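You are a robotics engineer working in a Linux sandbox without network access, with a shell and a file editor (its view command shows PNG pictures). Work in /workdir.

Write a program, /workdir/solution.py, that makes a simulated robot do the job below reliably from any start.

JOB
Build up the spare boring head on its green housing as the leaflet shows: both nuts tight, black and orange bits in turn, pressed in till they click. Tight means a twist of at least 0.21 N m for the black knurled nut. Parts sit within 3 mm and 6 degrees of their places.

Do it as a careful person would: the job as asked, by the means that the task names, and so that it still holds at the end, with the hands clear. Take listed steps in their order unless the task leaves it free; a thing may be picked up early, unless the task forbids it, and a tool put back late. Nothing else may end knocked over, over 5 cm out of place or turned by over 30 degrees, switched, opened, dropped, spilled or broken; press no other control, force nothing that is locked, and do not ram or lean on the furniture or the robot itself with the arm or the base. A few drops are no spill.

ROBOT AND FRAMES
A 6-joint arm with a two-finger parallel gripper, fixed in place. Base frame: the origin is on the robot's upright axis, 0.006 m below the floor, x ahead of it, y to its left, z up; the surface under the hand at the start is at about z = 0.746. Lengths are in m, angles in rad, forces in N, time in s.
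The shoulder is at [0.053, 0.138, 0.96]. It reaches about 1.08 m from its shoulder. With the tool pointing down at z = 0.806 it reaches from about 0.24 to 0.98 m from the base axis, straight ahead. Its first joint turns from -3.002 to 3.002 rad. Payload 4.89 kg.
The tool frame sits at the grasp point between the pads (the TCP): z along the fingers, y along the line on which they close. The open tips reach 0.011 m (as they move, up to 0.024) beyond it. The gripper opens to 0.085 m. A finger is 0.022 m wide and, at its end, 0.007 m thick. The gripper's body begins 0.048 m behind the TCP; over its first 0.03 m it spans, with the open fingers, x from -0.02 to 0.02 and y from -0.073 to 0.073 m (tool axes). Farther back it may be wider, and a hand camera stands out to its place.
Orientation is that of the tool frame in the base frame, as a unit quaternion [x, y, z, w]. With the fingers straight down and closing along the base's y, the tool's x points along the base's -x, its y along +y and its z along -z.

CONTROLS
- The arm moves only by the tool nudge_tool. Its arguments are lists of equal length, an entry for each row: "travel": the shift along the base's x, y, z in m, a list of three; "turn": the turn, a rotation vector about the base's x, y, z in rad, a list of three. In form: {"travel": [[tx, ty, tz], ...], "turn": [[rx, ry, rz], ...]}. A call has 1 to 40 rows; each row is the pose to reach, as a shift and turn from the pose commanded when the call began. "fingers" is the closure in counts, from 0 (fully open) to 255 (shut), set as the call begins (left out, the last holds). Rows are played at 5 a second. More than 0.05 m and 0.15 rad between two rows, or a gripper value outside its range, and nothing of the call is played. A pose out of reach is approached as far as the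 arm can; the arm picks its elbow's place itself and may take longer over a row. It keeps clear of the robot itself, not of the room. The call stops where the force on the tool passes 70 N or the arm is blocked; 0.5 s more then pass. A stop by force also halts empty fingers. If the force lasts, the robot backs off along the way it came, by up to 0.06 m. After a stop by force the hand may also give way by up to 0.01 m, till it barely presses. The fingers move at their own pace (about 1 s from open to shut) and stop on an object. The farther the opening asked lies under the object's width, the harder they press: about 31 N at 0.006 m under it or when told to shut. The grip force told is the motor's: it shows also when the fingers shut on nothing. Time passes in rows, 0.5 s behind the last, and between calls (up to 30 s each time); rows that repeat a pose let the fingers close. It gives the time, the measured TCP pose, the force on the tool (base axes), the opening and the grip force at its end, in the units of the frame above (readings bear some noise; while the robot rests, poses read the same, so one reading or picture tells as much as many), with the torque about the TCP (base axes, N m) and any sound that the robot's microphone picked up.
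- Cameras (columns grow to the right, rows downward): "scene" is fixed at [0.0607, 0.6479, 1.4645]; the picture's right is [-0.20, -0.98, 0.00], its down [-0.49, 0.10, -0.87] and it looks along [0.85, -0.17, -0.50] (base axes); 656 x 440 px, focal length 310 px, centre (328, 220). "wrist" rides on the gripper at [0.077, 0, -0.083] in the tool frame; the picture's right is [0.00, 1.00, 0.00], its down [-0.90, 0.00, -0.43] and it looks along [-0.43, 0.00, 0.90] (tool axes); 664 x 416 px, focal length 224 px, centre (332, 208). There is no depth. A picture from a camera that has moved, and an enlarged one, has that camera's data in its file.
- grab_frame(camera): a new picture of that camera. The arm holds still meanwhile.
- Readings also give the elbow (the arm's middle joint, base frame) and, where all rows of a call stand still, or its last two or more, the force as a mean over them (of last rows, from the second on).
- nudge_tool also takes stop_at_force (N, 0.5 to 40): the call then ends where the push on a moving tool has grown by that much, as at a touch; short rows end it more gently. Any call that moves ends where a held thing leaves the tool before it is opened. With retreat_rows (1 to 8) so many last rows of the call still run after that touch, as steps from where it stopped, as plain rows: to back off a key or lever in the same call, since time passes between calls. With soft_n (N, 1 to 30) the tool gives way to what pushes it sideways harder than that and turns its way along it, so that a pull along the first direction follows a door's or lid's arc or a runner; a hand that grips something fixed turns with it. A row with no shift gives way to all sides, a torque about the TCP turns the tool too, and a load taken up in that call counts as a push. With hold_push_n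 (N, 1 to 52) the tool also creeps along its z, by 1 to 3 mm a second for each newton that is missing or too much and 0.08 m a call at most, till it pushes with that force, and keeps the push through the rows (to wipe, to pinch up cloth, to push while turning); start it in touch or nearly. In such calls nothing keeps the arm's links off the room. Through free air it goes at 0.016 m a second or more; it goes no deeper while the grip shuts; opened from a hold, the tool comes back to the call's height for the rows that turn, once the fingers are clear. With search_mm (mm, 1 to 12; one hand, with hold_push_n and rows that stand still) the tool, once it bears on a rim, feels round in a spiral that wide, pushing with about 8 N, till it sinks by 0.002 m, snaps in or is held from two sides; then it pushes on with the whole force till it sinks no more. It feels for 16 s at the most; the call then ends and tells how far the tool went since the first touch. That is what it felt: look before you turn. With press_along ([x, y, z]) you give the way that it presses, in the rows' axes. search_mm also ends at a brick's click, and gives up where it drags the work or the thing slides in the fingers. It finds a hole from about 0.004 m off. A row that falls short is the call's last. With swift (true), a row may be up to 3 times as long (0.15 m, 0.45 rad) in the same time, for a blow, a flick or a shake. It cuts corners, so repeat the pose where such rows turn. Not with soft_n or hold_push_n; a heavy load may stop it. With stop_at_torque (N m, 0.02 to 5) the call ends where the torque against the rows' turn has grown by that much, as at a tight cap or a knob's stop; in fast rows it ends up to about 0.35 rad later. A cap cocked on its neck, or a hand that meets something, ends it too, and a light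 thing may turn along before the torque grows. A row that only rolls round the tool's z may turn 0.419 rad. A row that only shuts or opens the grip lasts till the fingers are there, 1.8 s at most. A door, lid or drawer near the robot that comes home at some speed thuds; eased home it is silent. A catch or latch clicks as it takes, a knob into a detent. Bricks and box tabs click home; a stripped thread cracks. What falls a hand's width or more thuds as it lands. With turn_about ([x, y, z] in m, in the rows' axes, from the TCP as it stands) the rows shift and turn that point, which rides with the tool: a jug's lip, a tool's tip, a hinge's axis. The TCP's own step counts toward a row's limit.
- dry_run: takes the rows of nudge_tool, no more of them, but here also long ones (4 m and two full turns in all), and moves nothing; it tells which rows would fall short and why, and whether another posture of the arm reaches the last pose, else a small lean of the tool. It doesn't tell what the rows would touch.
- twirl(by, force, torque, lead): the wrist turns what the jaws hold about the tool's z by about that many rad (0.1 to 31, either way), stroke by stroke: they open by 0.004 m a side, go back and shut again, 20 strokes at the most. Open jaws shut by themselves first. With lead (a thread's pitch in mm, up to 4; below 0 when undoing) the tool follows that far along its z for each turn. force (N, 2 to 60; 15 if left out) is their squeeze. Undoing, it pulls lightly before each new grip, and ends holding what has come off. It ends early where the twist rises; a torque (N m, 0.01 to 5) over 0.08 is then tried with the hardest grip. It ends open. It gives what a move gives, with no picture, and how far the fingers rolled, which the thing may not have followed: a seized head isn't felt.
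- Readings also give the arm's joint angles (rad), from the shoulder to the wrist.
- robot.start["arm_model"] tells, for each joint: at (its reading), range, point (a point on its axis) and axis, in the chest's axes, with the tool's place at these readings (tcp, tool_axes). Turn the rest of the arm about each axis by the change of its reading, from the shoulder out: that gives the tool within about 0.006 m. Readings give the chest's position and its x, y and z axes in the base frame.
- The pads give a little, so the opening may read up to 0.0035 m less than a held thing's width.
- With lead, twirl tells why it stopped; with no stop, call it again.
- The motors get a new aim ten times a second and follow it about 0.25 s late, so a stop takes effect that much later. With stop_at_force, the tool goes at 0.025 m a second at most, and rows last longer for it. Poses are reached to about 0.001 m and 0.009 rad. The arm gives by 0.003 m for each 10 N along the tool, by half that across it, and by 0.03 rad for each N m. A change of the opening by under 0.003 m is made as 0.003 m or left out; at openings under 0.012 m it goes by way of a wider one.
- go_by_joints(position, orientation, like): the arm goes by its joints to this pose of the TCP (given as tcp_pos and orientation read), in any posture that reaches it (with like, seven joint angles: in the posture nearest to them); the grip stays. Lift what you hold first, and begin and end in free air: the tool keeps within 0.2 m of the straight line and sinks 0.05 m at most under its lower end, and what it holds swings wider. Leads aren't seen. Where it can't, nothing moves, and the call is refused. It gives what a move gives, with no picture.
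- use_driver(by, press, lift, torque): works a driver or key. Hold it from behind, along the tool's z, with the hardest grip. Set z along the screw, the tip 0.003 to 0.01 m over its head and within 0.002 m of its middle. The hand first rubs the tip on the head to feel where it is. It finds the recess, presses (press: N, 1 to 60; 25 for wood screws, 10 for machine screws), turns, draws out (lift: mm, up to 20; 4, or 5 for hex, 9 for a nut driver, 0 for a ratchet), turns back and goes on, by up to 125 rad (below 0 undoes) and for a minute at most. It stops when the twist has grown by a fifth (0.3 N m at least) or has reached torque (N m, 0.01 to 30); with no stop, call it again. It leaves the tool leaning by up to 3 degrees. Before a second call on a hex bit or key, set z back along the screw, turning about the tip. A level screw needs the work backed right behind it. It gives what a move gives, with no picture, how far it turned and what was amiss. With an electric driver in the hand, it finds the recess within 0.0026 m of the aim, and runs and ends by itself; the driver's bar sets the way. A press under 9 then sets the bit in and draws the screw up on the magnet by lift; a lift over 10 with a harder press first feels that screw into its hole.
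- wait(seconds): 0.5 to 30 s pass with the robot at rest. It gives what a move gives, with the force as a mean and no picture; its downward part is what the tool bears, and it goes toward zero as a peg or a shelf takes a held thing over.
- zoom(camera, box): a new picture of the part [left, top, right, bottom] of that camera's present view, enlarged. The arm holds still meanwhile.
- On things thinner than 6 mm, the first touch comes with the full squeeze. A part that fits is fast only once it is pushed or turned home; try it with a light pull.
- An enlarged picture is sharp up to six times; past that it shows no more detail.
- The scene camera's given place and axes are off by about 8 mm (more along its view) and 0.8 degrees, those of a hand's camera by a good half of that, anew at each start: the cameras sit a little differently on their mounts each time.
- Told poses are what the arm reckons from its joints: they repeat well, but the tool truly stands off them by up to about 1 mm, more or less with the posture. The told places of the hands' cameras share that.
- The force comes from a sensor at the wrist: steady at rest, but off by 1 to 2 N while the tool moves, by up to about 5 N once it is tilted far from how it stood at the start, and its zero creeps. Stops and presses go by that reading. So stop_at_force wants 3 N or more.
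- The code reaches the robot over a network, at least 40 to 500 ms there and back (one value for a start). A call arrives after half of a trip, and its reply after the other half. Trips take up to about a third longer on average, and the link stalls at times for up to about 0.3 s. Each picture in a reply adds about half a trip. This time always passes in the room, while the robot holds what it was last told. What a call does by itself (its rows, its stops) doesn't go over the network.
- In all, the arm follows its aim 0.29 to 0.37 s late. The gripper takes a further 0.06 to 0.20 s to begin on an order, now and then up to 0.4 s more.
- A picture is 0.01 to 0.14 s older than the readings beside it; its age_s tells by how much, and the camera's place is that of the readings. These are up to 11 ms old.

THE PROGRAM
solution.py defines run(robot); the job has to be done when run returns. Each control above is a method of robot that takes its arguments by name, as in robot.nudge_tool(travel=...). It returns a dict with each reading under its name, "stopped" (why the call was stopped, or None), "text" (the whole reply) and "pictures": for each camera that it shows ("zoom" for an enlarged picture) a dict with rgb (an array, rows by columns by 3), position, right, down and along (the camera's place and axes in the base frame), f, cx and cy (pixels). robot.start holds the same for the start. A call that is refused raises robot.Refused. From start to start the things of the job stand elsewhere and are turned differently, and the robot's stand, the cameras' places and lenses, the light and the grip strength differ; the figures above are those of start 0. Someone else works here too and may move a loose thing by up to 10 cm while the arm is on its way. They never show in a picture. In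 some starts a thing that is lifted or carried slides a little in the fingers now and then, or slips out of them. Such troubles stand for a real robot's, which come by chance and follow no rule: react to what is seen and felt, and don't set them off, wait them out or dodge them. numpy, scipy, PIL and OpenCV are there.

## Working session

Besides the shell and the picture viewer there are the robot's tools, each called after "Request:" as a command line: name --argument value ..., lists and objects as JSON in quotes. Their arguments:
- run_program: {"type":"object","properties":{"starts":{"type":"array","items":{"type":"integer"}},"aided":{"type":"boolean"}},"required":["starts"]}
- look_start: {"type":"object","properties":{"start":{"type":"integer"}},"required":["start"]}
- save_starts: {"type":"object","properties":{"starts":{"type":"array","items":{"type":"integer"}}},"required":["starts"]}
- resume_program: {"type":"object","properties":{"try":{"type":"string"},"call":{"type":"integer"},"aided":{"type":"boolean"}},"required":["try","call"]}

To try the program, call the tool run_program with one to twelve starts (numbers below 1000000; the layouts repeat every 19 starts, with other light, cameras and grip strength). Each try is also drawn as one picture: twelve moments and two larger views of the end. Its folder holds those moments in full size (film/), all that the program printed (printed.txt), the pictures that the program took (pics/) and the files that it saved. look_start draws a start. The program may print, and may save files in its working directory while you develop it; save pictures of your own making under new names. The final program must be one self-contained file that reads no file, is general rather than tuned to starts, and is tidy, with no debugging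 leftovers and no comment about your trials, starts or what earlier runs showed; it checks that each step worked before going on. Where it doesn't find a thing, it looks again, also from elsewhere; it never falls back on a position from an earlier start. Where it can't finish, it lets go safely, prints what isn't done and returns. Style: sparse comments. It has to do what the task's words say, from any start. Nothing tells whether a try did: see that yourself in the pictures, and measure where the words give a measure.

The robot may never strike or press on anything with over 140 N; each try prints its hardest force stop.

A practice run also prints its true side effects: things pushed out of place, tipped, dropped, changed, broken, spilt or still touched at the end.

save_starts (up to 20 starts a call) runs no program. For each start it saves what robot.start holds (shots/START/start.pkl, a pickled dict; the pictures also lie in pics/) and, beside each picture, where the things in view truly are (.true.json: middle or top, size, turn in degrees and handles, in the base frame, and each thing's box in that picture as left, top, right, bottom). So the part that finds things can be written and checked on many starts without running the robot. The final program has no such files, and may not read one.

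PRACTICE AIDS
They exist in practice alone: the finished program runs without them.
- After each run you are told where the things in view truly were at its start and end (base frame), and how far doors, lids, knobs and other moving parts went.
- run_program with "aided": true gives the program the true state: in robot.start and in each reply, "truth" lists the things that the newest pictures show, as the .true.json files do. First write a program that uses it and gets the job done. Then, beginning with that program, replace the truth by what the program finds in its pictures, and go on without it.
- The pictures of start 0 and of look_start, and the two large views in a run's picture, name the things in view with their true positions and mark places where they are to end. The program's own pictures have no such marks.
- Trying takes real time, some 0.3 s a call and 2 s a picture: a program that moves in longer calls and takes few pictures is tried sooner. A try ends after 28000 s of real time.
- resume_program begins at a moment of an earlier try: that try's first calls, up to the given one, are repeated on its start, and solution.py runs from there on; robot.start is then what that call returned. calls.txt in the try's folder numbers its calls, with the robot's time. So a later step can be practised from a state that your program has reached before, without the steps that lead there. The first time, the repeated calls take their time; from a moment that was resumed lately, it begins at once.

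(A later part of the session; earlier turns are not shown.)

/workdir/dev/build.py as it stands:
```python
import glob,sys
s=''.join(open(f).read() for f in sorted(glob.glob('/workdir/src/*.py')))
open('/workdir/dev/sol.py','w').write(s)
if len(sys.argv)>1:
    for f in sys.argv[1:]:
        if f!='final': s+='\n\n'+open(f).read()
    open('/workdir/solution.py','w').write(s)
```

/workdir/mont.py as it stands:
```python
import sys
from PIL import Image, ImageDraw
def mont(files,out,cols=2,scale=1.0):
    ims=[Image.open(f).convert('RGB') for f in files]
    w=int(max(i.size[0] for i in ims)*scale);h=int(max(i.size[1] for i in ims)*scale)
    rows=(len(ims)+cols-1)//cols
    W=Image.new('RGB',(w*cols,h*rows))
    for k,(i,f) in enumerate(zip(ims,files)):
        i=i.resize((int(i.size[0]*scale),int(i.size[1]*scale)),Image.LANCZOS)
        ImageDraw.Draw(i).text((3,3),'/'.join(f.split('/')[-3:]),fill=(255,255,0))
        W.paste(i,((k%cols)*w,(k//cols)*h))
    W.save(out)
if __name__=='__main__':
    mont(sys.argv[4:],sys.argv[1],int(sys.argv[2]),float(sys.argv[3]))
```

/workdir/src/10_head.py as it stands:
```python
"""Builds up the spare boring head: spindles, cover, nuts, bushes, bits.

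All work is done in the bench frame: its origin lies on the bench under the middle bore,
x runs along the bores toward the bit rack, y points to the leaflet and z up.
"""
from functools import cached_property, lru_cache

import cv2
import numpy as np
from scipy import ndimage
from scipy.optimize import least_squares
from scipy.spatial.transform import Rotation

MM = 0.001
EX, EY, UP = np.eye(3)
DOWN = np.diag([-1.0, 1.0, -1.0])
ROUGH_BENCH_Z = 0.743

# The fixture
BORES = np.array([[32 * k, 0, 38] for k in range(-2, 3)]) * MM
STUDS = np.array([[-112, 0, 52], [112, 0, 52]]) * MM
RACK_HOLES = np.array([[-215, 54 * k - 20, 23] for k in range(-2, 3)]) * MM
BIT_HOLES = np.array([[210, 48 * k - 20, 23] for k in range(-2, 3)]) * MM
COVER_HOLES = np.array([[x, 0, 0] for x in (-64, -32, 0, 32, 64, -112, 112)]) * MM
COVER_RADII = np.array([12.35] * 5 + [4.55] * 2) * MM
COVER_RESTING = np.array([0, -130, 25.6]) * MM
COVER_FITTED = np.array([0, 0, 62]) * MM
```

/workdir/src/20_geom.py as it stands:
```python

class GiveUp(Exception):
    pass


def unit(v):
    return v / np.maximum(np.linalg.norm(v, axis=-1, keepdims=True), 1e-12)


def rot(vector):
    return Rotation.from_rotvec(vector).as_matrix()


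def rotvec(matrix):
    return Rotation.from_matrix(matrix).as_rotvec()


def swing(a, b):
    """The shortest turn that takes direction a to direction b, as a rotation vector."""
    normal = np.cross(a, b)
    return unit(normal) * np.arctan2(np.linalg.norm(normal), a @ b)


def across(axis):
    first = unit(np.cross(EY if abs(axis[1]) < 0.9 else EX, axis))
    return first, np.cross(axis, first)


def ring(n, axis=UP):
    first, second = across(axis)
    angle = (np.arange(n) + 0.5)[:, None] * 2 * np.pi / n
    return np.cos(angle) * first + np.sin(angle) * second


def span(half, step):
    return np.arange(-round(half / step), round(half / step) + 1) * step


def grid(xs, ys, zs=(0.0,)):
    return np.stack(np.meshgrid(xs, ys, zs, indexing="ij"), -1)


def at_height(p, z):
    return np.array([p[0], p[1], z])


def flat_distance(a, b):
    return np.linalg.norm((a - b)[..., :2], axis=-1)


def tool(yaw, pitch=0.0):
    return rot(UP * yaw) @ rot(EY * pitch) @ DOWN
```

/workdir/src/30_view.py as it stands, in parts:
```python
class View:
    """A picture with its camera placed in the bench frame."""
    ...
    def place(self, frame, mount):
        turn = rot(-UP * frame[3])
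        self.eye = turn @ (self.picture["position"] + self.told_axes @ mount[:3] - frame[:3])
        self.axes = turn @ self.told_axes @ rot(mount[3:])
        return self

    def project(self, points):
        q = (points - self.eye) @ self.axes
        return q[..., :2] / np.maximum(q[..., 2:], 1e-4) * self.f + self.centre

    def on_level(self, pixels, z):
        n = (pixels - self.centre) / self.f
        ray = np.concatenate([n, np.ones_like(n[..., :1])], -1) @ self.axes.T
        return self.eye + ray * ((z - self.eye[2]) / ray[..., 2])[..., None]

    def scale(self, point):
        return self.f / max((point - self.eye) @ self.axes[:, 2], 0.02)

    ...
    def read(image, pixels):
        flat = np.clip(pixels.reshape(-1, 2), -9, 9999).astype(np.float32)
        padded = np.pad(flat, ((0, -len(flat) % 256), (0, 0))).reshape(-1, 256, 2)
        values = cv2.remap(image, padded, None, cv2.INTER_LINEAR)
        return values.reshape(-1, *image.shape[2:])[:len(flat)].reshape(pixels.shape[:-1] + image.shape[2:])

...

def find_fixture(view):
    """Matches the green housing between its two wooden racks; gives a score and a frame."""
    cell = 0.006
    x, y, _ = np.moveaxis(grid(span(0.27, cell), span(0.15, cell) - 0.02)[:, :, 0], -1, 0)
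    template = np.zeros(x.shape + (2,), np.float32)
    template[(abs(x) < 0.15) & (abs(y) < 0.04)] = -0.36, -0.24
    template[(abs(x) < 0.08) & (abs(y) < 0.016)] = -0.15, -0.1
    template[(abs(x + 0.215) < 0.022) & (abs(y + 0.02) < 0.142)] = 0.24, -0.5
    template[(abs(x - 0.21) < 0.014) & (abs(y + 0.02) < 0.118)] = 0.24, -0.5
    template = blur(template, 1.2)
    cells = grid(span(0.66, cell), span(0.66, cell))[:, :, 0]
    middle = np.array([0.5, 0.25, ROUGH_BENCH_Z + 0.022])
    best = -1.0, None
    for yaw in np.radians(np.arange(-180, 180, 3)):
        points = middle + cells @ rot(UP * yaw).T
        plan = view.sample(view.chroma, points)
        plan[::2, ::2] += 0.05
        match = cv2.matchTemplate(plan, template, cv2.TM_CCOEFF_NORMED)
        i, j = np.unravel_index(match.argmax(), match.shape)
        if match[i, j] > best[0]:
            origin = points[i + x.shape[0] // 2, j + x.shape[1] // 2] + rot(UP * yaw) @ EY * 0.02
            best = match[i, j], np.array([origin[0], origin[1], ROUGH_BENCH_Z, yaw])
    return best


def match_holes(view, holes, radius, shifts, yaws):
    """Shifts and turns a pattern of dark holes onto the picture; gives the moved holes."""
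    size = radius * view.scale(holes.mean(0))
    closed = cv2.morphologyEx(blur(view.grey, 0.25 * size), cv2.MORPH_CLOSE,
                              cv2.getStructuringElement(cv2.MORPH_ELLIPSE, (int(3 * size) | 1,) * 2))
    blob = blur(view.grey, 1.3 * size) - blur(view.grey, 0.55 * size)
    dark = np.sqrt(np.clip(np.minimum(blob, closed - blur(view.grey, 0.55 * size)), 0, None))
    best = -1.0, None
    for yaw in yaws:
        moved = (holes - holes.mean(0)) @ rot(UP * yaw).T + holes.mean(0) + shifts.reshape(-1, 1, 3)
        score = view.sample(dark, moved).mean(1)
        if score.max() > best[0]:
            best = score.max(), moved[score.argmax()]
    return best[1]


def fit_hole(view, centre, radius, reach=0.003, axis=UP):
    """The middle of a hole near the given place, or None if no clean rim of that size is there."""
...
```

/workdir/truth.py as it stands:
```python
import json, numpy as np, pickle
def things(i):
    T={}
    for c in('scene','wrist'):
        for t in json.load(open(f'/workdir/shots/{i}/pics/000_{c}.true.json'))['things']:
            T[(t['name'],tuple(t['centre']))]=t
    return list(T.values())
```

View /workdir/a.png

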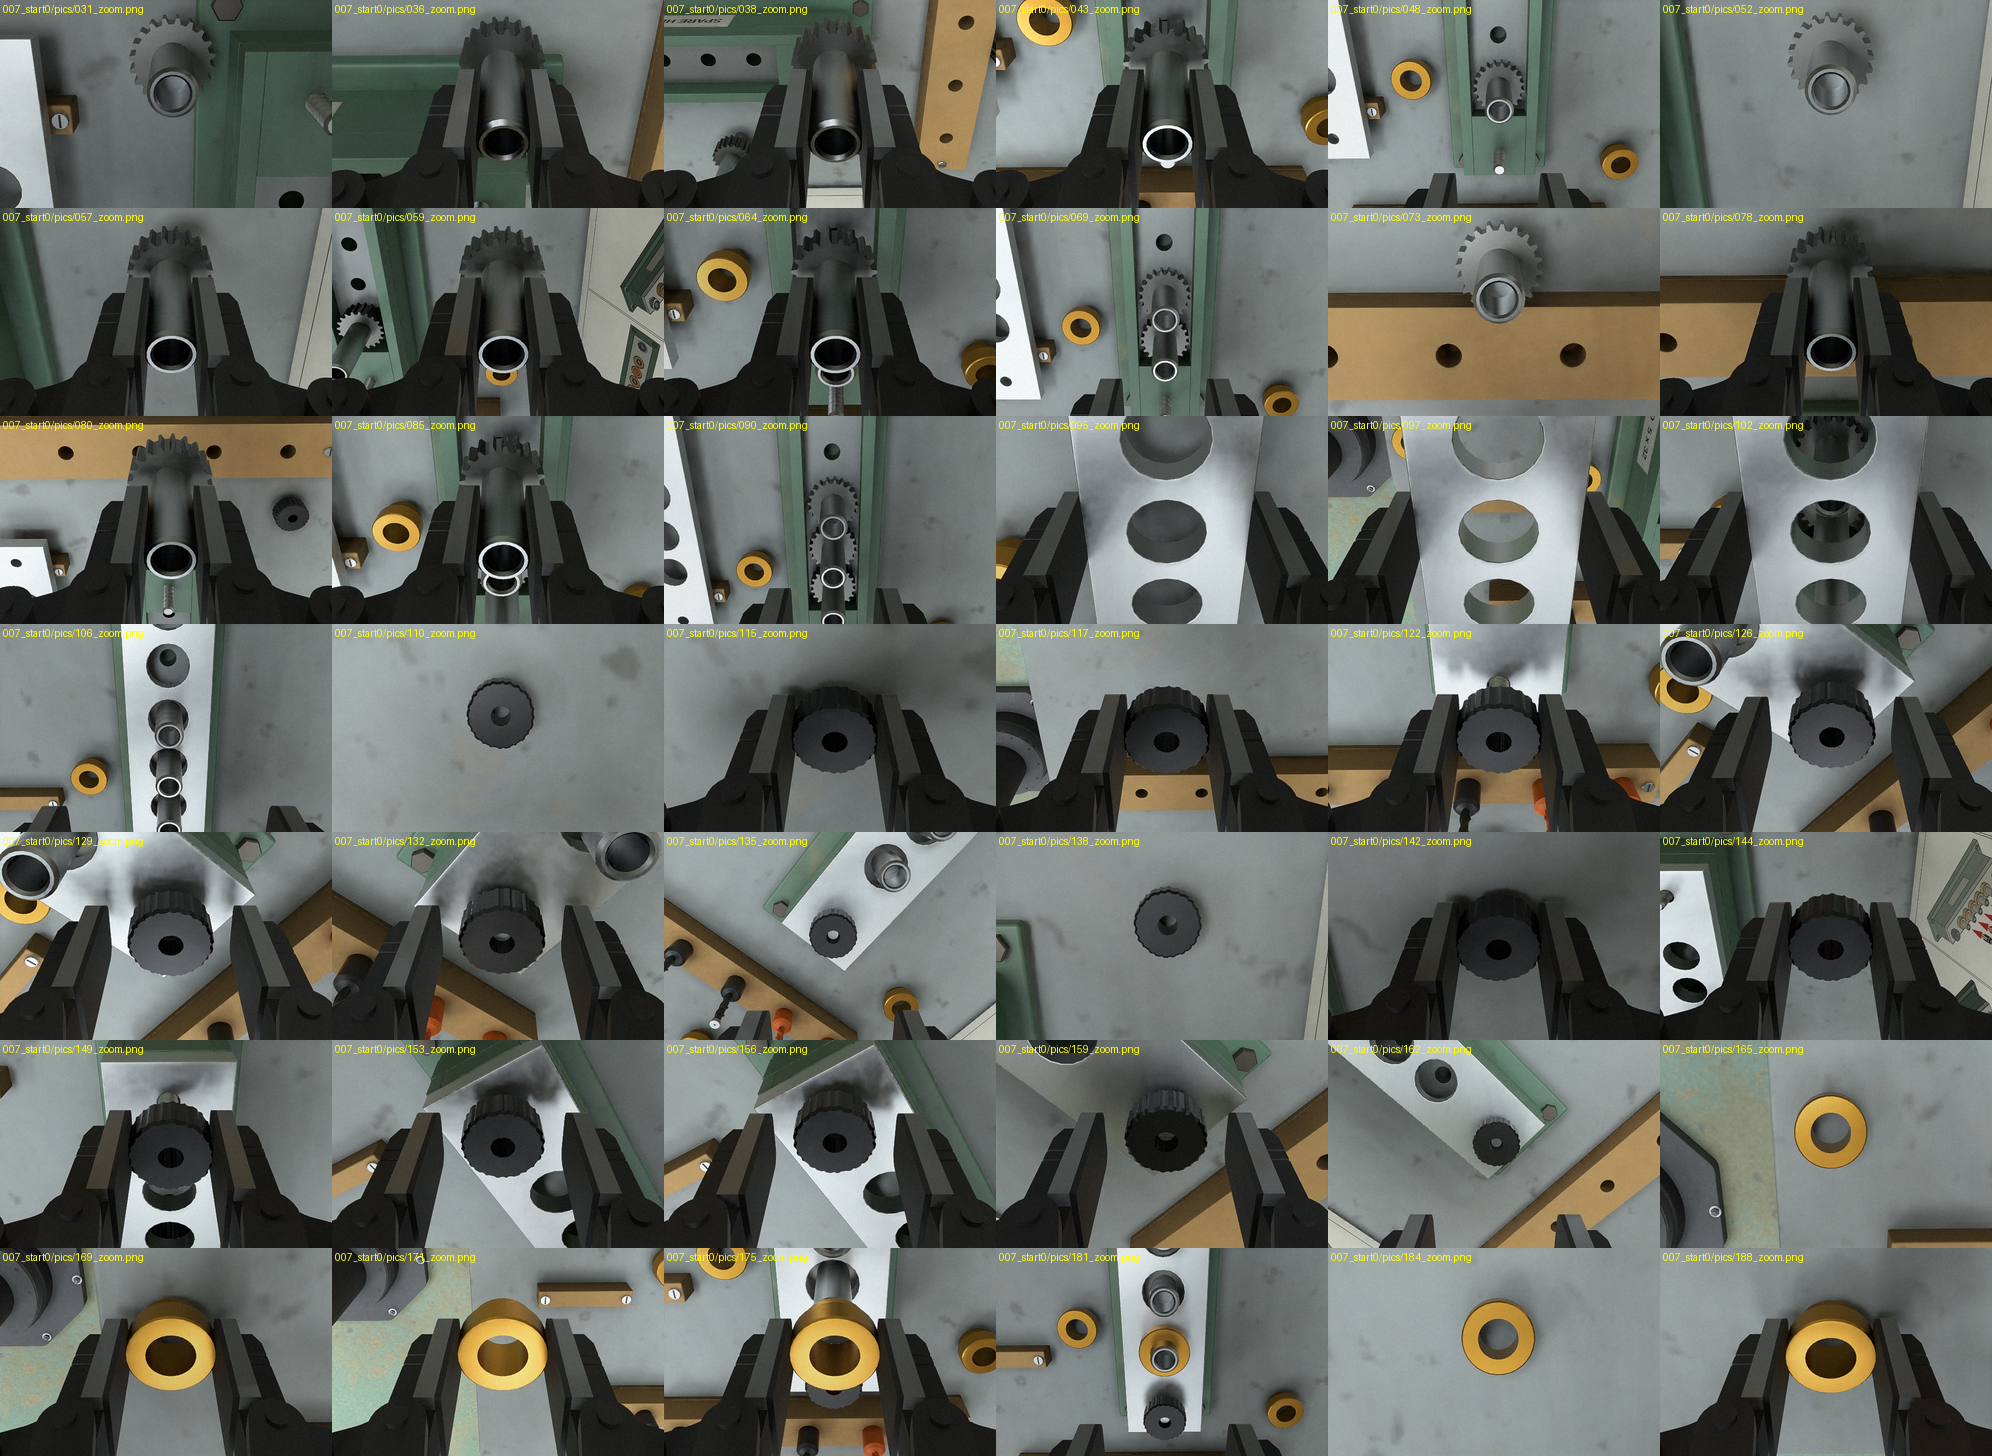

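View /workdir/b.png

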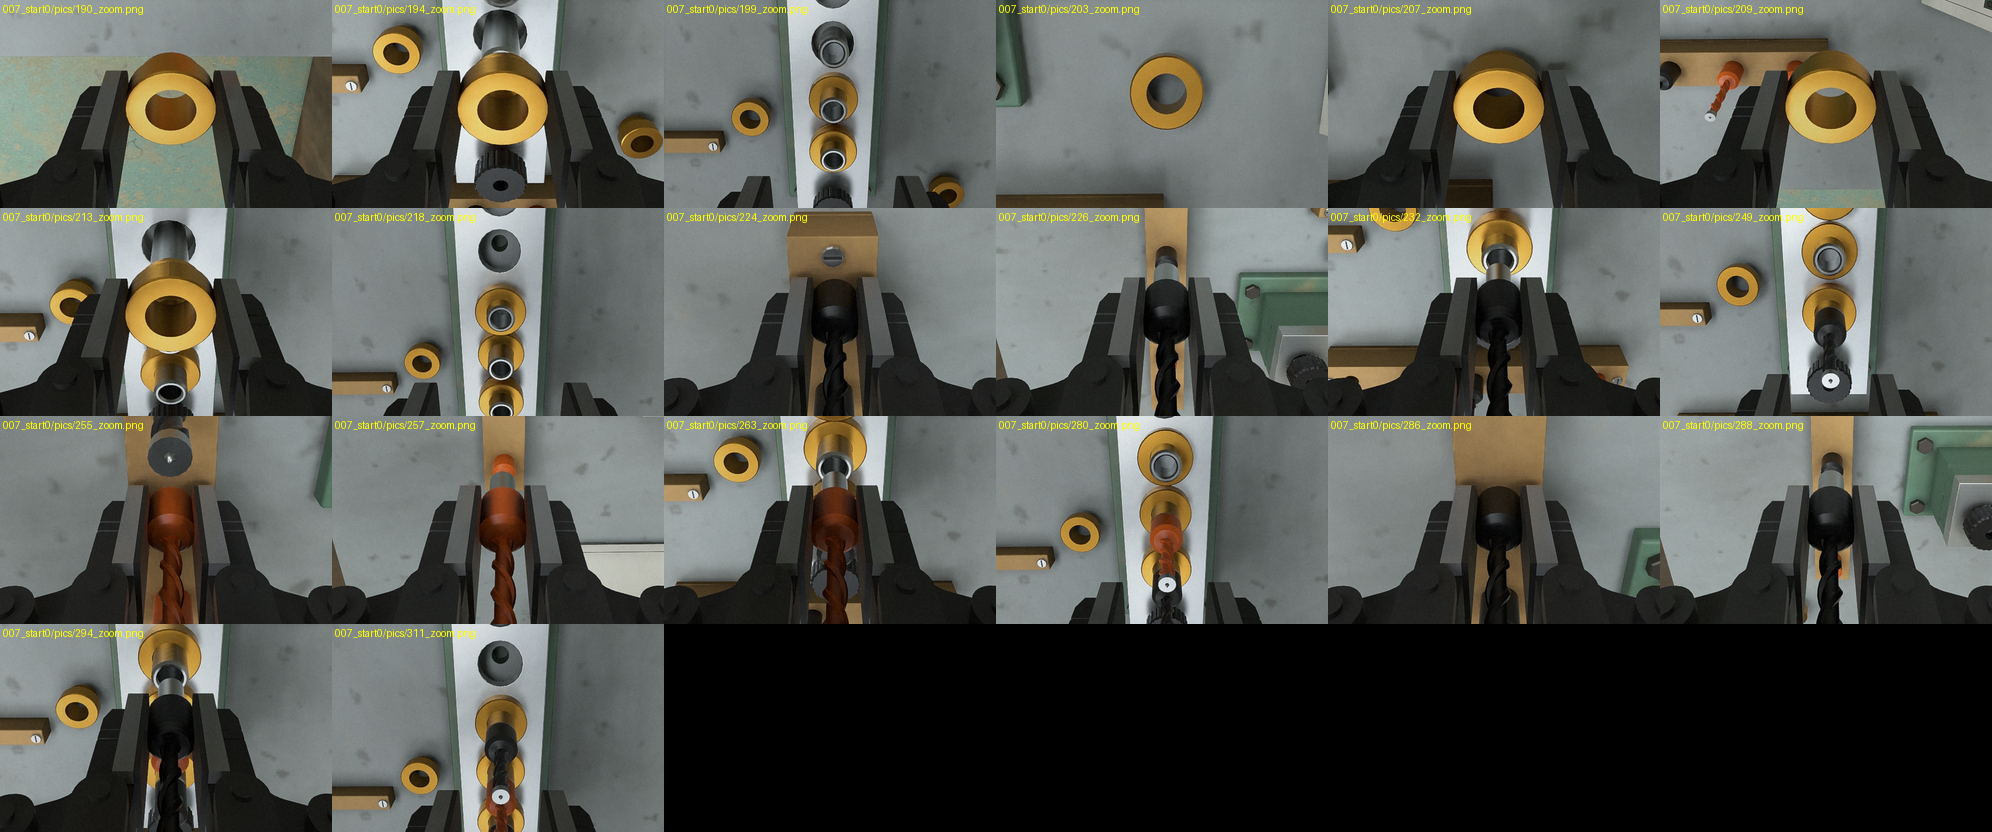

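```bash
cd /workdir && python3 mont.py a.png 3 1 $(for i in 1 3 9 12 15 31 10 17 50; do echo shots/$i/pics/000_scene.png; done); python3 - <<'E'
import pickle,numpy as np
from truth import things
s=pickle.load(open('shots/0/start.pkl','rb'))
print({k:v for k,v in s.items() if k not in('pictures','text')})
for i in list(range(19))+[31,50,69]:
    T=things(i); c=[t for t in T if 'cover' in t['name']][0]
    s=pickle.load(open(f'shots/{i}/start.pkl','rb'))
    print(i,c['centre'],c['yaw'],s['tcp_pos'],len(T))
E
```

```text
{'stopped': None, 'time': 0.0, 'tcp_pos': [0.5378, 0.1583, 1.0475], 'orientation': [0.0, 1.0, 0.002, 0.0], 'ft_force': [0.0, 0.0, 0.0], 'ft_torque': [0.0, 0.0, 0.0], 'width': 0.0852, 'grasp_force': 0.0, 'joint angles': [0.049, 0.01, 0.0, 1.806, 1.817, 1.567, 0.049], 'elbow': [0.0641, 0.0069, 1.385], 'chest position': [0.0, 0.0, 0.96], 'chest axes': [[1.0, -0.0002, 0.0], [0.0002, 1.0, 0.0], [0.0, 0.0, 1.0]], 'arm_model': {'at': [0.04939, 0.011, 0.0, 1.80572, 1.81636, 1.56765, 0.04922], 'range': [[-2.96706, 2.96706], [-1.65806, 1.95477], [0.0, 0.0], [0.03491, 2.86234], [-1.15192, 4.76475], [-2.96706, 2.96706], [-3.05433, 3.05433]], 'point': [[0.06, 0.0, 0.0], [0.0532, 0.1378, 0.0], [0.0532, 0.1378, 0.0], [0.0644, 0.0072, 0.425], [0.4441, 0.026, 0.3295], [0.4378, 0.1528, 0.3295], [0.5377, 0.1581, 0.2295]], 'axis': [[0.0, 0.0, 1.0], [-0.0494, 0.9988, 0.0], [0.0, 0.0, 0.0], [-0.0494, 0.9988, 0.0], [0.0494, -0.9988, 0.0], [-0.9988, -0.0494, 0.0004], [-0.0005, 0.0031, -1.0]], 'slides': [False, False, False, False, False, False, False], 'tcp': [0.5376, 0.1585, 0.0874], 'tool_axes': [[-1.0, -0.0001, 0.0005], [-0.0001, 1.0, 0.0031], [-0.0005, 0.0031, -1.0]]}}
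0 [0.543, 0.33, 0.767] -92.0 [0.5378, 0.1583, 1.0475] 16
1 [0.566, 0.429, 0.769] -86.0 [0.3675, 0.2575, 1.112] 16
2 [0.568, 0.327, 0.77] -92.0 [0.58, 0.0713, 1.1015] 16
3 [0.571, 0.296, 0.757] -86.0 [0.3109, 0.4687, 1.0953] 16
4 [0.536, 0.304, 0.755] -92.0 [0.3359, 0.5013, 1.006] 16
5 [0.475, 0.23, 0.765] -87.0 [0.5426, 0.1407, 1.1089] 16
6 [0.531, 0.287, 0.761] -90.0 [0.5439, 0.1361, 1.077] 16
7 [0.54, 0.341, 0.767] -91.0 [0.4582, 0.4015, 1.0259] 16
8 [0.512, 0.183, 0.76] -95.0 [0.4149, 0.212, 1.1001] 16
9 [0.38, 0.267, 0.755] -83.0 [0.2594, 0.4753, 1.0546] 16
10 [0.581, 0.262, 0.771] -90.0 [0.3819, 0.3762, 1.032] 16
11 [0.521, 0.258, 0.764] -90.0 [0.3783, 0.2119, 1.031] 16
12 [0.467, 0.304, 0.762] 3.0 [0.5521, 0.0982, 1.0659] 16
13 [0.433, 0.255, 0.763] -92.0 [0.5648, 0.1635, 1.028] 16
14 [0.415, 0.296, 0.768] -83.0 [0.4888, 0.3223, 1.0185] 16
15 [0.563, 0.364, 0.765] -86.0 [0.5528, -0.0929, 1.1015] 16
16 [0.461, 0.219, 0.757] -92.0 [0.3701, 0.2654, 1.0645] 16
17 [0.482, 0.306, 0.767] -90.0 [0.5599, -0.0253, 1.0525] 16
18 [0.411, 0.224, 0.762] -90.0 [0.4517, 0.3412, 1.0609] 16
31 [0.467, 0.304, 0.757] 3.0 [0.4247, 0.2461, 1.0334] 16
50 [0.467, 0.304, 0.763] 3.0 [0.1484, 0.4664, 1.0291] 16
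69 [0.467, 0.304, 0.769] 3.0 [0.146, 0.4568, 1.09] 16
```

View /workdir/a.png

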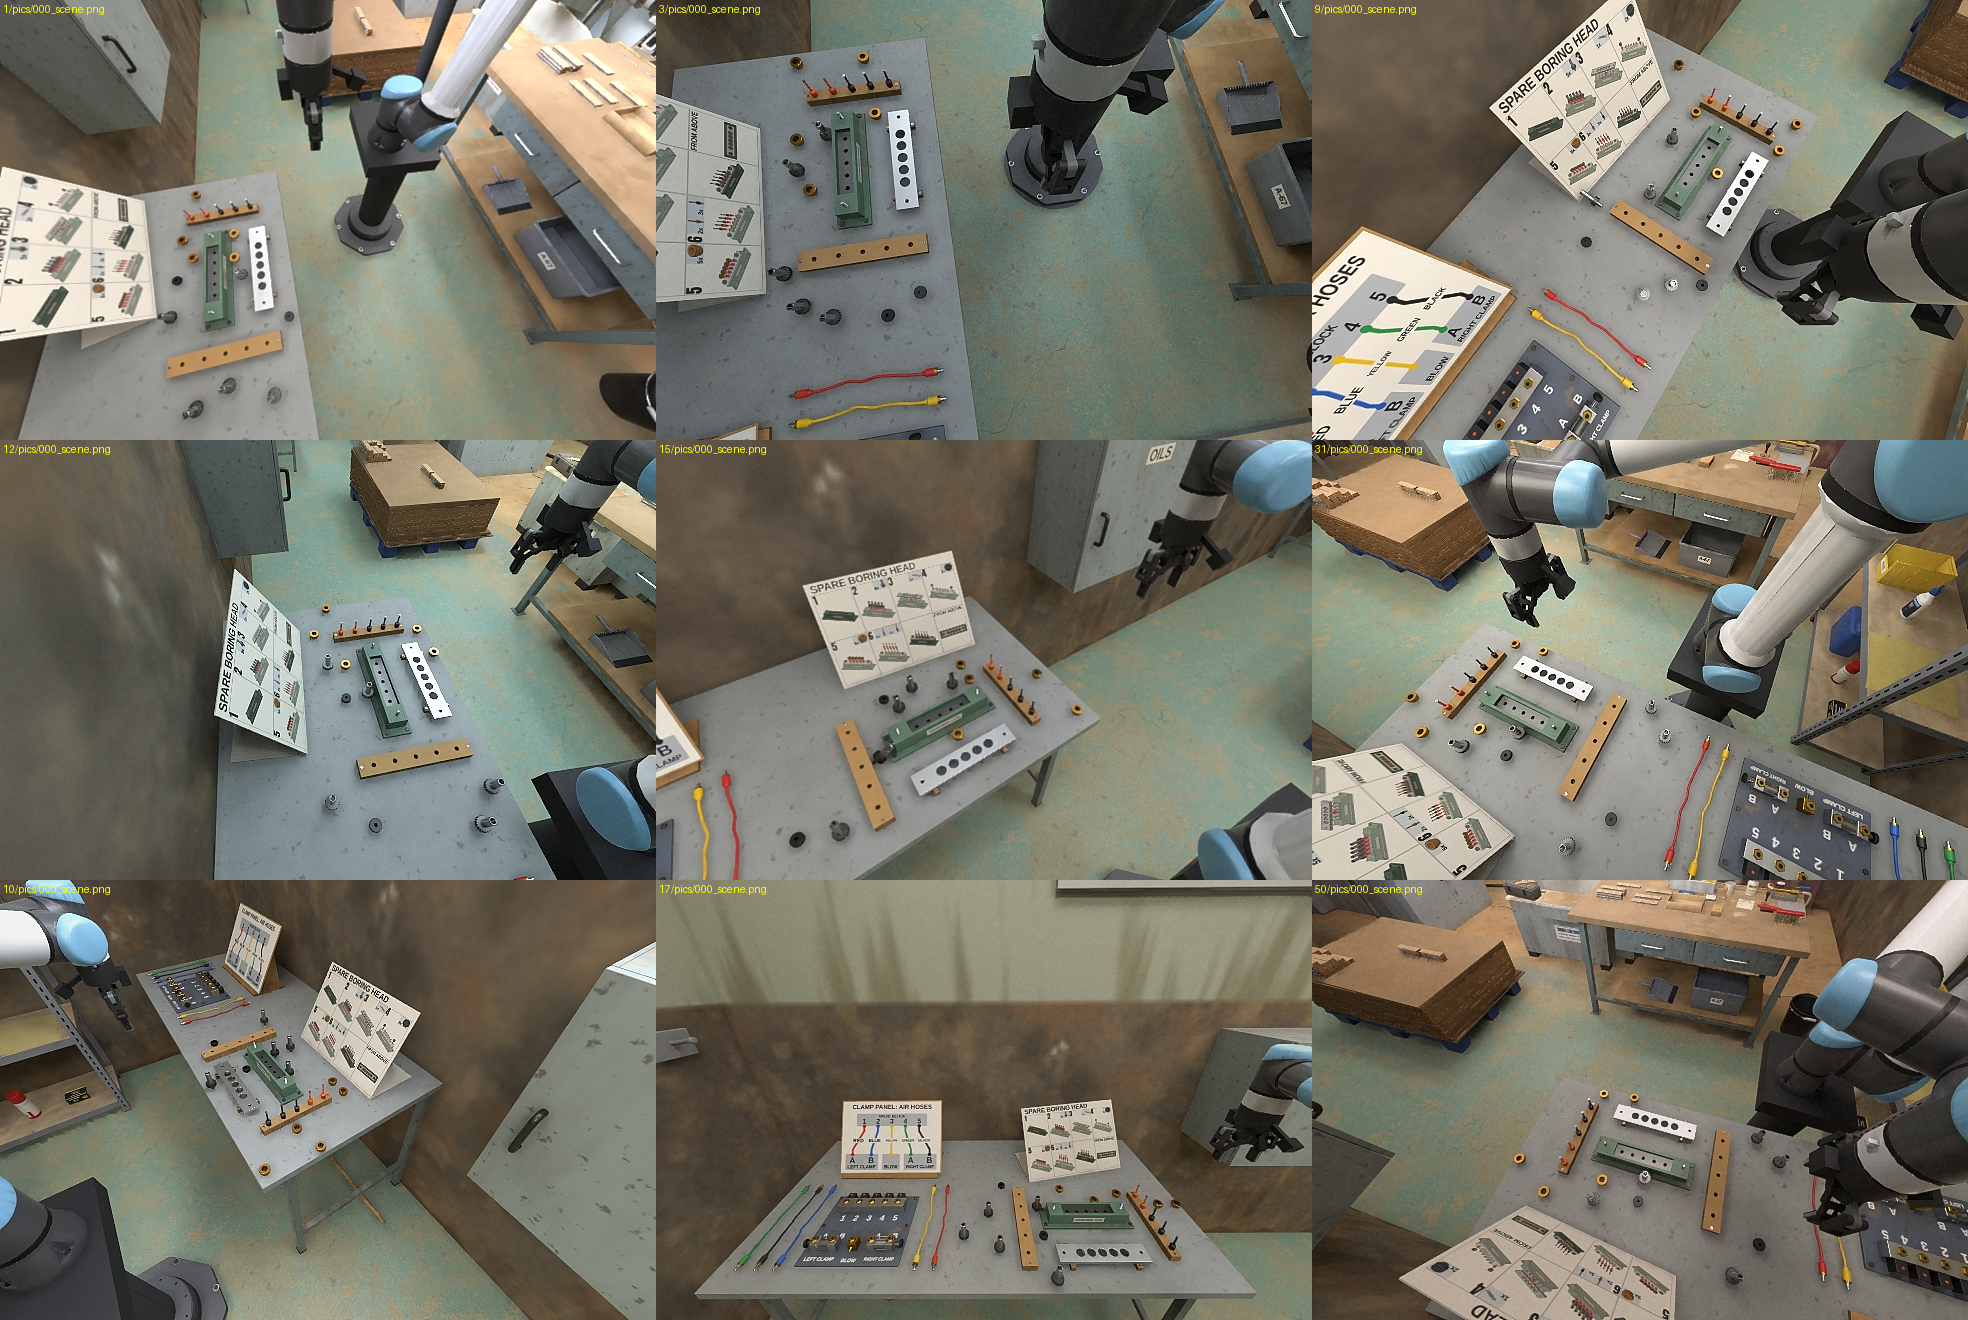

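```bash
cd /workdir && cat > src/40_arm.py <<'E'

def tip_length(width):
    return 0.0244 - 0.93 * (0.05715 - np.sqrt(0.05715 ** 2 - (width / 2 - 0.005) ** 2))


def lean_and_yaw(R):
    lean = swing(-UP, R[:, 2])
    upright = rot(-lean) @ R
    return lean, np.arctan2(-upright[1, 0], -upright[0, 0])


class Arm:
    """Moves the tool in the bench frame and keeps track of the pose last commanded."""

    def __init__(self, robot):
        self.robot = robot
        self.frame = np.zeros(4)
        self.mount = np.zeros(6)
        self.heard = []
        self.take(robot.start, adopt=True)

    def take(self, reply, adopt):
        self.reply = reply
        if reply.get("heard"):
            self.heard.append(str(reply["heard"]))
        if adopt:
            self.aim = np.array(reply["tcp_pos"]), Rotation.from_quat(reply["orientation"]).as_matrix()

    def from_base(self, p, R=np.eye(3)):
        turn = rot(-UP * self.frame[3])
        return Pose(turn @ (p - self.frame[:3]), turn @ R)

    def to_base(self, pose):
        turn = rot(UP * self.frame[3])
        return turn @ pose.p + self.frame[:3], turn @ pose.R

    @property
    def pose(self):
        return self.from_base(*self.aim)

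    @property
    def measured(self):
        return self.from_base(self.reply["tcp_pos"], Rotation.from_quat(self.reply["orientation"]).as_matrix())

    @property
    def force(self):
        return rot(-UP * self.frame[3]) @ self.reply.get("mean force", self.reply["ft_force"])

    @property
    def width(self):
        return self.reply["width"]

    @property
    def shoulder(self):
        return self.from_base(self.reply["chest position"] + 0.06 * EX).p

    def posture(self, pose):
        """Whether the pose is comfortably in reach, the last joint's angle, and points along the wrist."""
        z, shoulder = pose.R[:, 2], self.shoulder
        wrist = pose.p - 0.242 * z
        x, y, _ = wrist - shoulder
        pan = np.arctan2(y, x) - np.arcsin(0.134 / max(np.hypot(x, y), 0.134))
        side = np.array([-np.sin(pan), np.cos(pan), 0])
        link = unit(np.cross(z, side))
        knuckle = wrist - 0.1 * link
        forearm = knuckle - 0.134 * side
        roll = np.arctan2(link @ pose.R[:, 1], -link @ pose.R[:, 0])
        fine = 0.16 < np.linalg.norm(forearm - shoulder) < 0.803 and abs(z @ side) < 0.9 and abs(roll) < 2.9
        points = np.array([wrist, wrist - 0.05 * link, knuckle, knuckle - 0.067 * side, forearm])
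        return fine and np.hypot(x, y) > 0.2, roll, points

    def path(self, start, goal, step=0.045):
        """Rows along a straight line, turning the way that keeps the last joint inside its range."""
        (lean0, yaw0), (lean1, yaw1) = lean_and_yaw(start.R), lean_and_yaw(goal.R)
        wanted = self.posture(start)[1] - self.posture(goal)[1]
        turn = wanted + wrap(yaw1 - yaw0 - wanted)
        count = max(np.linalg.norm(goal.p - start.p) / step, (abs(turn) + np.linalg.norm(lean1 - lean0)) / 0.14, 1)
        return [Pose(start.p + f * (goal.p - start.p), rot(lean0 + f * (lean1 - lean0)) @ tool(yaw0 + f * turn))
                for f in np.linspace(0, 1, int(np.ceil(count)) + 1)[1:]]

    def rows(self, poses):
        placed = [self.to_base(pose) for pose in poses]
        return {"travel": [(p - self.aim[0]).tolist() for p, _ in placed],
                "turn": [rotvec(R @ self.aim[1].T).tolist() for _, R in placed]}

    def can_follow(self, poses):
        picked = np.unique(np.linspace(0, len(poses) - 1, 40).round().astype(int))
        try:
            return "would fall short" not in self.robot.dry_run(**self.rows([poses[i] for i in picked]))["text"]
        except self.robot.Refused:
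            return False

    def play(self, poses, **options):
        """True if every row was reached."""
        for first in range(0, len(poses), 22):
            chunk = poses[first:first + 22]
            reply = self.robot.nudge_tool(**self.rows(chunk), **options)
            ended = bool(reply["stopped"]) or any(key.startswith("out of reach") for key in reply)
            self.aim = self.to_base(chunk[-1])
            self.take(reply, adopt=ended or "hold_push_n" in options or "soft_n" in options)
            if ended:
                return False
        return True

    def go(self, goal, step=0.045, hold=0, **options):
        return self.play(self.path(self.pose, goal, step) + [goal] * hold, **options)

    def shift(self, by, **options):
        return self.go(self.pose.shifted(by), **options)

    def set_fingers(self, width):
        counts = int(np.clip(round(255 * (1 - width / FULLY_OPEN)), 0, 255))
        for _ in range(3):
            before = self.width
            self.play([self.pose] * 3, fingers=counts)
            if abs(self.width - width) < 0.002 or abs(self.width - before) < 0.001 or self.reply["grasp_force"] > 15:
                break

    def view(self, camera="wrist", box=None):
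        reply = self.robot.zoom(camera=camera, box=box) if box else self.robot.grab_frame(camera=camera)
        picture = next(iter(reply["pictures"].values()))
        return View(picture, self.frame, self.mount if camera == "wrist" else np.zeros(6))

    def close_up(self, target, radius):
        """An enlarged wrist picture that shows this much round the target."""
        first = self.robot.start
        home = Pose(np.array(first["tcp_pos"]), Rotation.from_quat(first["orientation"]).as_matrix())
        lens = View(first["pictures"]["wrist"], np.zeros(4), self.mount)
        target = home.apply(self.measured.local(target))
        size = np.array(lens.rgb.shape[1::-1])
        half = size / 2 * np.clip(2 * radius * lens.scale(target) / size[1], 1 / 5, 1)
        middle = np.clip(lens.project(target), half, size - half)
        return self.view(box=[int(round(c)) for c in (*(middle - half), *(middle + half))])

E
python3 - <<'E'
import re
s=open('/workdir/src/20_geom.py').read()
s=s.replace('''def unit(v):''','''class Pose(NamedTuple):
    p: np.ndarray
    R: np.ndarray = np.eye(3)

    def apply(self, points):
        return points @ self.R.T + self.p

    def local(self, points):
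        return (points - self.p) @ self.R

    def shifted(self, by):
        return Pose(self.p + by, self.R)

    def inverse(self):
        return Pose(-self.p @ self.R, self.R.T)

    def __matmul__(self, other):
        return Pose(self.apply(other.p), self.R @ other.R)

    @property
    def tilt(self):
        return np.arccos(np.clip(self.R[2, 2], -1, 1))


def wrap(angle):
    return (angle + np.pi) % (2 * np.pi) - np.pi


def unit(v):''')
open('/workdir/src/20_geom.py','w').write(s)
s=open('/workdir/src/10_head.py').read()
s=s.replace("lru_cache\n","lru_cache\nfrom typing import NamedTuple\n").replace("ROUGH_BENCH_Z = 0.743\n","ROUGH_BENCH_Z = 0.743\nFULLY_OPEN = 0.0852\n")
open('/workdir/src/10_head.py','w').write(s)
s=open('/workdir/src/30_view.py').read()
s=s.replace("def find_fixture(view):","def find_fixture(view, yaws):").replace("for yaw in np.radians(np.arange(-180, 180, 3)):","for yaw in yaws:")
open('/workdir/src/30_view.py','w').write(s)
E
cat > dev/rec.py <<'E'
# ---- development only ----
import pickle as _pickle, traceback as _tb, time as _time, os as _os
REPLAY = None
class Recorder:
    def __init__(s, robot, replay=None):
        s._r = robot; s.Refused = robot.Refused; s.start = robot.start; s.events = []; s.queue = []; s.t = 0
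        if replay:
            ev = load_events(replay[0]); s.start = ev[0][2]; s.queue = [e for e in ev[1:] if e[0] != 'note'][:replay[1]]
        s.events.append(('start', {}, s._pack(s.start)))
    def _pack(s, r):
        r = dict(r)
        r['pictures'] = {k: dict(p, rgb=cv2.imencode('.png', p['rgb'], [cv2.IMWRITE_PNG_COMPRESSION, 1])[1]) for k, p in (r.get('pictures') or {}).items()}
        return r
    def note(s, tag, **kw): s.events.append(('note', tag, kw))
    def __getattr__(s, name):
        def call(**kw):
            if s.queue:
                n, k, r = s.queue.pop(0)
                assert n == name, ('replay diverged', len(s.events), n, name)
                if 'travel' in k and (len(k['travel']) != len(kw['travel']) or not np.allclose(k['travel'], kw['travel'], atol=1e-3)): print('replay differs at', s.n())
            else:
                r = getattr(s._r, name)(**kw)
            s.events.append((name, kw, s._pack(r))); s.t = r.get('time', s.t)
            if r.get('truth'): s.truth = r['truth']
            if r.get('heard'): dbg('HEARD', r['heard'])
            if r.get('stopped') and 'as much as was asked' not in r['stopped']: dbg('STOPPED', r['stopped'][:150])
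            for k in r:
                if k.startswith('out of reach'): dbg('SHORT', k, r[k])
            return r
        return call
    def n(s): return sum(e[0] != 'note' for e in s.events) - 1
def load_events(path):
    ev = _pickle.load(open(path, 'rb'))
    for e in ev:
        if e[0] != 'note':
            for p in e[2]['pictures'].values(): p['rgb'] = cv2.imdecode(p['rgb'], cv2.IMREAD_COLOR)
    return ev
_REC = None
def _f(x):
    if isinstance(x, Pose): return '(%s ax %s)' % (np.round(x.p * 1000, 1), np.round(x.R[:, 2], 3))
    if isinstance(x, (float, np.floating, np.ndarray)): return str(np.round(x, 4))
    return str(x)
_LOG = []
def dbg(*a):
    _LOG.append('[%d %.0fs] ' % (_REC.n(), _REC.t) + ' '.join(_f(x) for x in a))
    if _os.environ.get('OFFLINE'): print(_LOG[-1])
_run = run
def run(robot):
    global _REC
    np.set_printoptions(suppress=True, linewidth=200)
    _REC = Recorder(robot, REPLAY)
    t0 = _time.process_time()
    try:
        _run(_REC)
    except Exception:
        print(_tb.format_exc()[-1500:])
    finally:
        print('calls', _REC.n(), 'time', _REC.t, 'cpu', round(_time.process_time() - t0))
        if not _os.environ.get('OFFLINE'):
            _pickle.dump(_REC.events, open('events.pkl', 'wb')); open('dbg.txt', 'w').write('\n'.join(_LOG) + '\n')
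E
cat > dev/exp2.py <<'E'
def adjust(frame, mount, sightings):
    def misfit(x):
        out = [x[4:7] / 0.012 * 0.2, x[7:] / 0.012 * 0.2, [(x[2] - ROUGH_BENCH_Z) / 0.015 * 0.2]]
        for view, holes, pixels in sightings:
            out.append((view.place(x[:4], x[4:]).on_level(pixels, holes[:, 2]) - holes)[:, :2].ravel() / MM)
        return np.concatenate(out)
    s = least_squares(misfit, np.r_[frame, mount], loss="soft_l1", f_scale=0.3, x_scale=MM)
    return s.x[:4], s.x[4:], s.fun[7:]

def aim_at(arm, target, yaw, pitch, spot):
    for dp in (0, -0.15, -0.3, 0.15, 0.3, -0.45, 0.45, -0.6):
        for dy in (0, 0.4, -0.4):
            R = tool(yaw + dy, pitch + dp)
            pose = Pose(target - R @ spot, R)
            if arm.posture(pose)[0] and arm.can_follow(arm.path(arm.pose, pose)):
                arm.go(pose, hold=1); return True
    dbg('cannot look', target)

def run(robot):
    arm = Arm(robot)
    score, arm.frame = find_fixture(View(robot.start["pictures"]["scene"], arm.frame), span(np.pi, 0.052))
    dbg('scene', score, arm.frame)
    arm.go(Pose(np.array([0, -0.04, 0.3]), tool(np.pi / 2)), hold=1)
    score, arm.frame = find_fixture(arm.view().place(np.zeros(4), arm.mount), arm.frame[3] + span(0.16, 0.02))
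    dbg('wrist', score, arm.frame)
    sightings = []
    def sight(view, holes, radius, shifts, yaws):
        guesses = match_holes(view, holes, radius, shifts, yaws)
        found = [(h, fit_hole(view, g, radius)) for h, g in zip(holes, guesses)]
        found = [(h, view.project(c)) for h, c in found if c is not None]
        if len(found) >= 3:
            sightings.append((view, *map(np.array, zip(*found))))
            arm.frame, arm.mount, res = adjust(arm.frame, arm.mount, sightings)
            dbg(len(found), (guesses - holes).mean(0) * 1000, arm.frame, arm.mount * 1000, res.std())
        else: dbg('few', len(found))
    sight(arm.close_up(BORES[2], 0.08), BORES, 0.00522, grid(span(0.04, 0.002), span(0.03, 0.002), span(0.04, 0.008)), span(0.06, 0.02))
    for yaw, pitch, d in ((90, 0, .16), (90, 0.6, .12), (45, -.15, .12), (0, 0.6, .13), (0, 0, .09), (135, -.15, .12), (180, .6, .13), (180, 0, .09)):
        if aim_at(arm, BORES[2], np.radians(yaw), pitch, np.array([0.01, 0, d])):
            sight(arm.close_up(BORES[2], 0.075), BORES, 0.00522, grid(span(0.012, 0.001), span(0.012, 0.001)), [0])
    robot.note('cal', frame=arm.frame, mount=arm.mount)
    for u, v in [(0, .14), (.15, .14), (.28, .14), (.28, -.08), (.15, -.08), (0, -.08), (-.17, -.08), (-.33, -.08), (-.33, .14), (-.17, .14)]:
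        if aim_at(arm, np.array([u, v, 0]), np.pi / 2, 0, np.array([0.015, 0, 0.27])):
            arm.view(box=[132, 0, 532, 250]); robot.note('survey')
    seen = {}
    for e in robot.events:
        if e[0] != 'note':
            for t in e[2].get('truth') or []: seen[tuple(np.round(t['centre'], 2))] = t
    T = [t for t in seen.values() if any(k in t['name'] for k in ('spindle', 'nut', 'bush', 'bit', 'cover'))]
    robot.note('truth', T=T)
    T.sort(key=lambda t: arm.from_base(np.array(t['centre'])).p[0])
    for i, t in enumerate(T):
        c = arm.from_base(np.array(t['centre'])).p
        for yaw in ((30, 90, 150) if t['tilt'] > 5 else (90 + 35 * np.sin(i),)):
            if aim_at(arm, c, np.radians(yaw), 0, np.array([0, 0, 0.16 - c[2]])):
                arm.close_up(c, 0.055 if 'cover' not in t['name'] else 0.1); robot.note('close', t=t)
E
python3 dev/build.py dev/exp2.py dev/rec.py && python3 -c "import solution"; df -h /workdir | tail -1
```

```text
/dev/vda        252G  1.8G   80G   3% /
```

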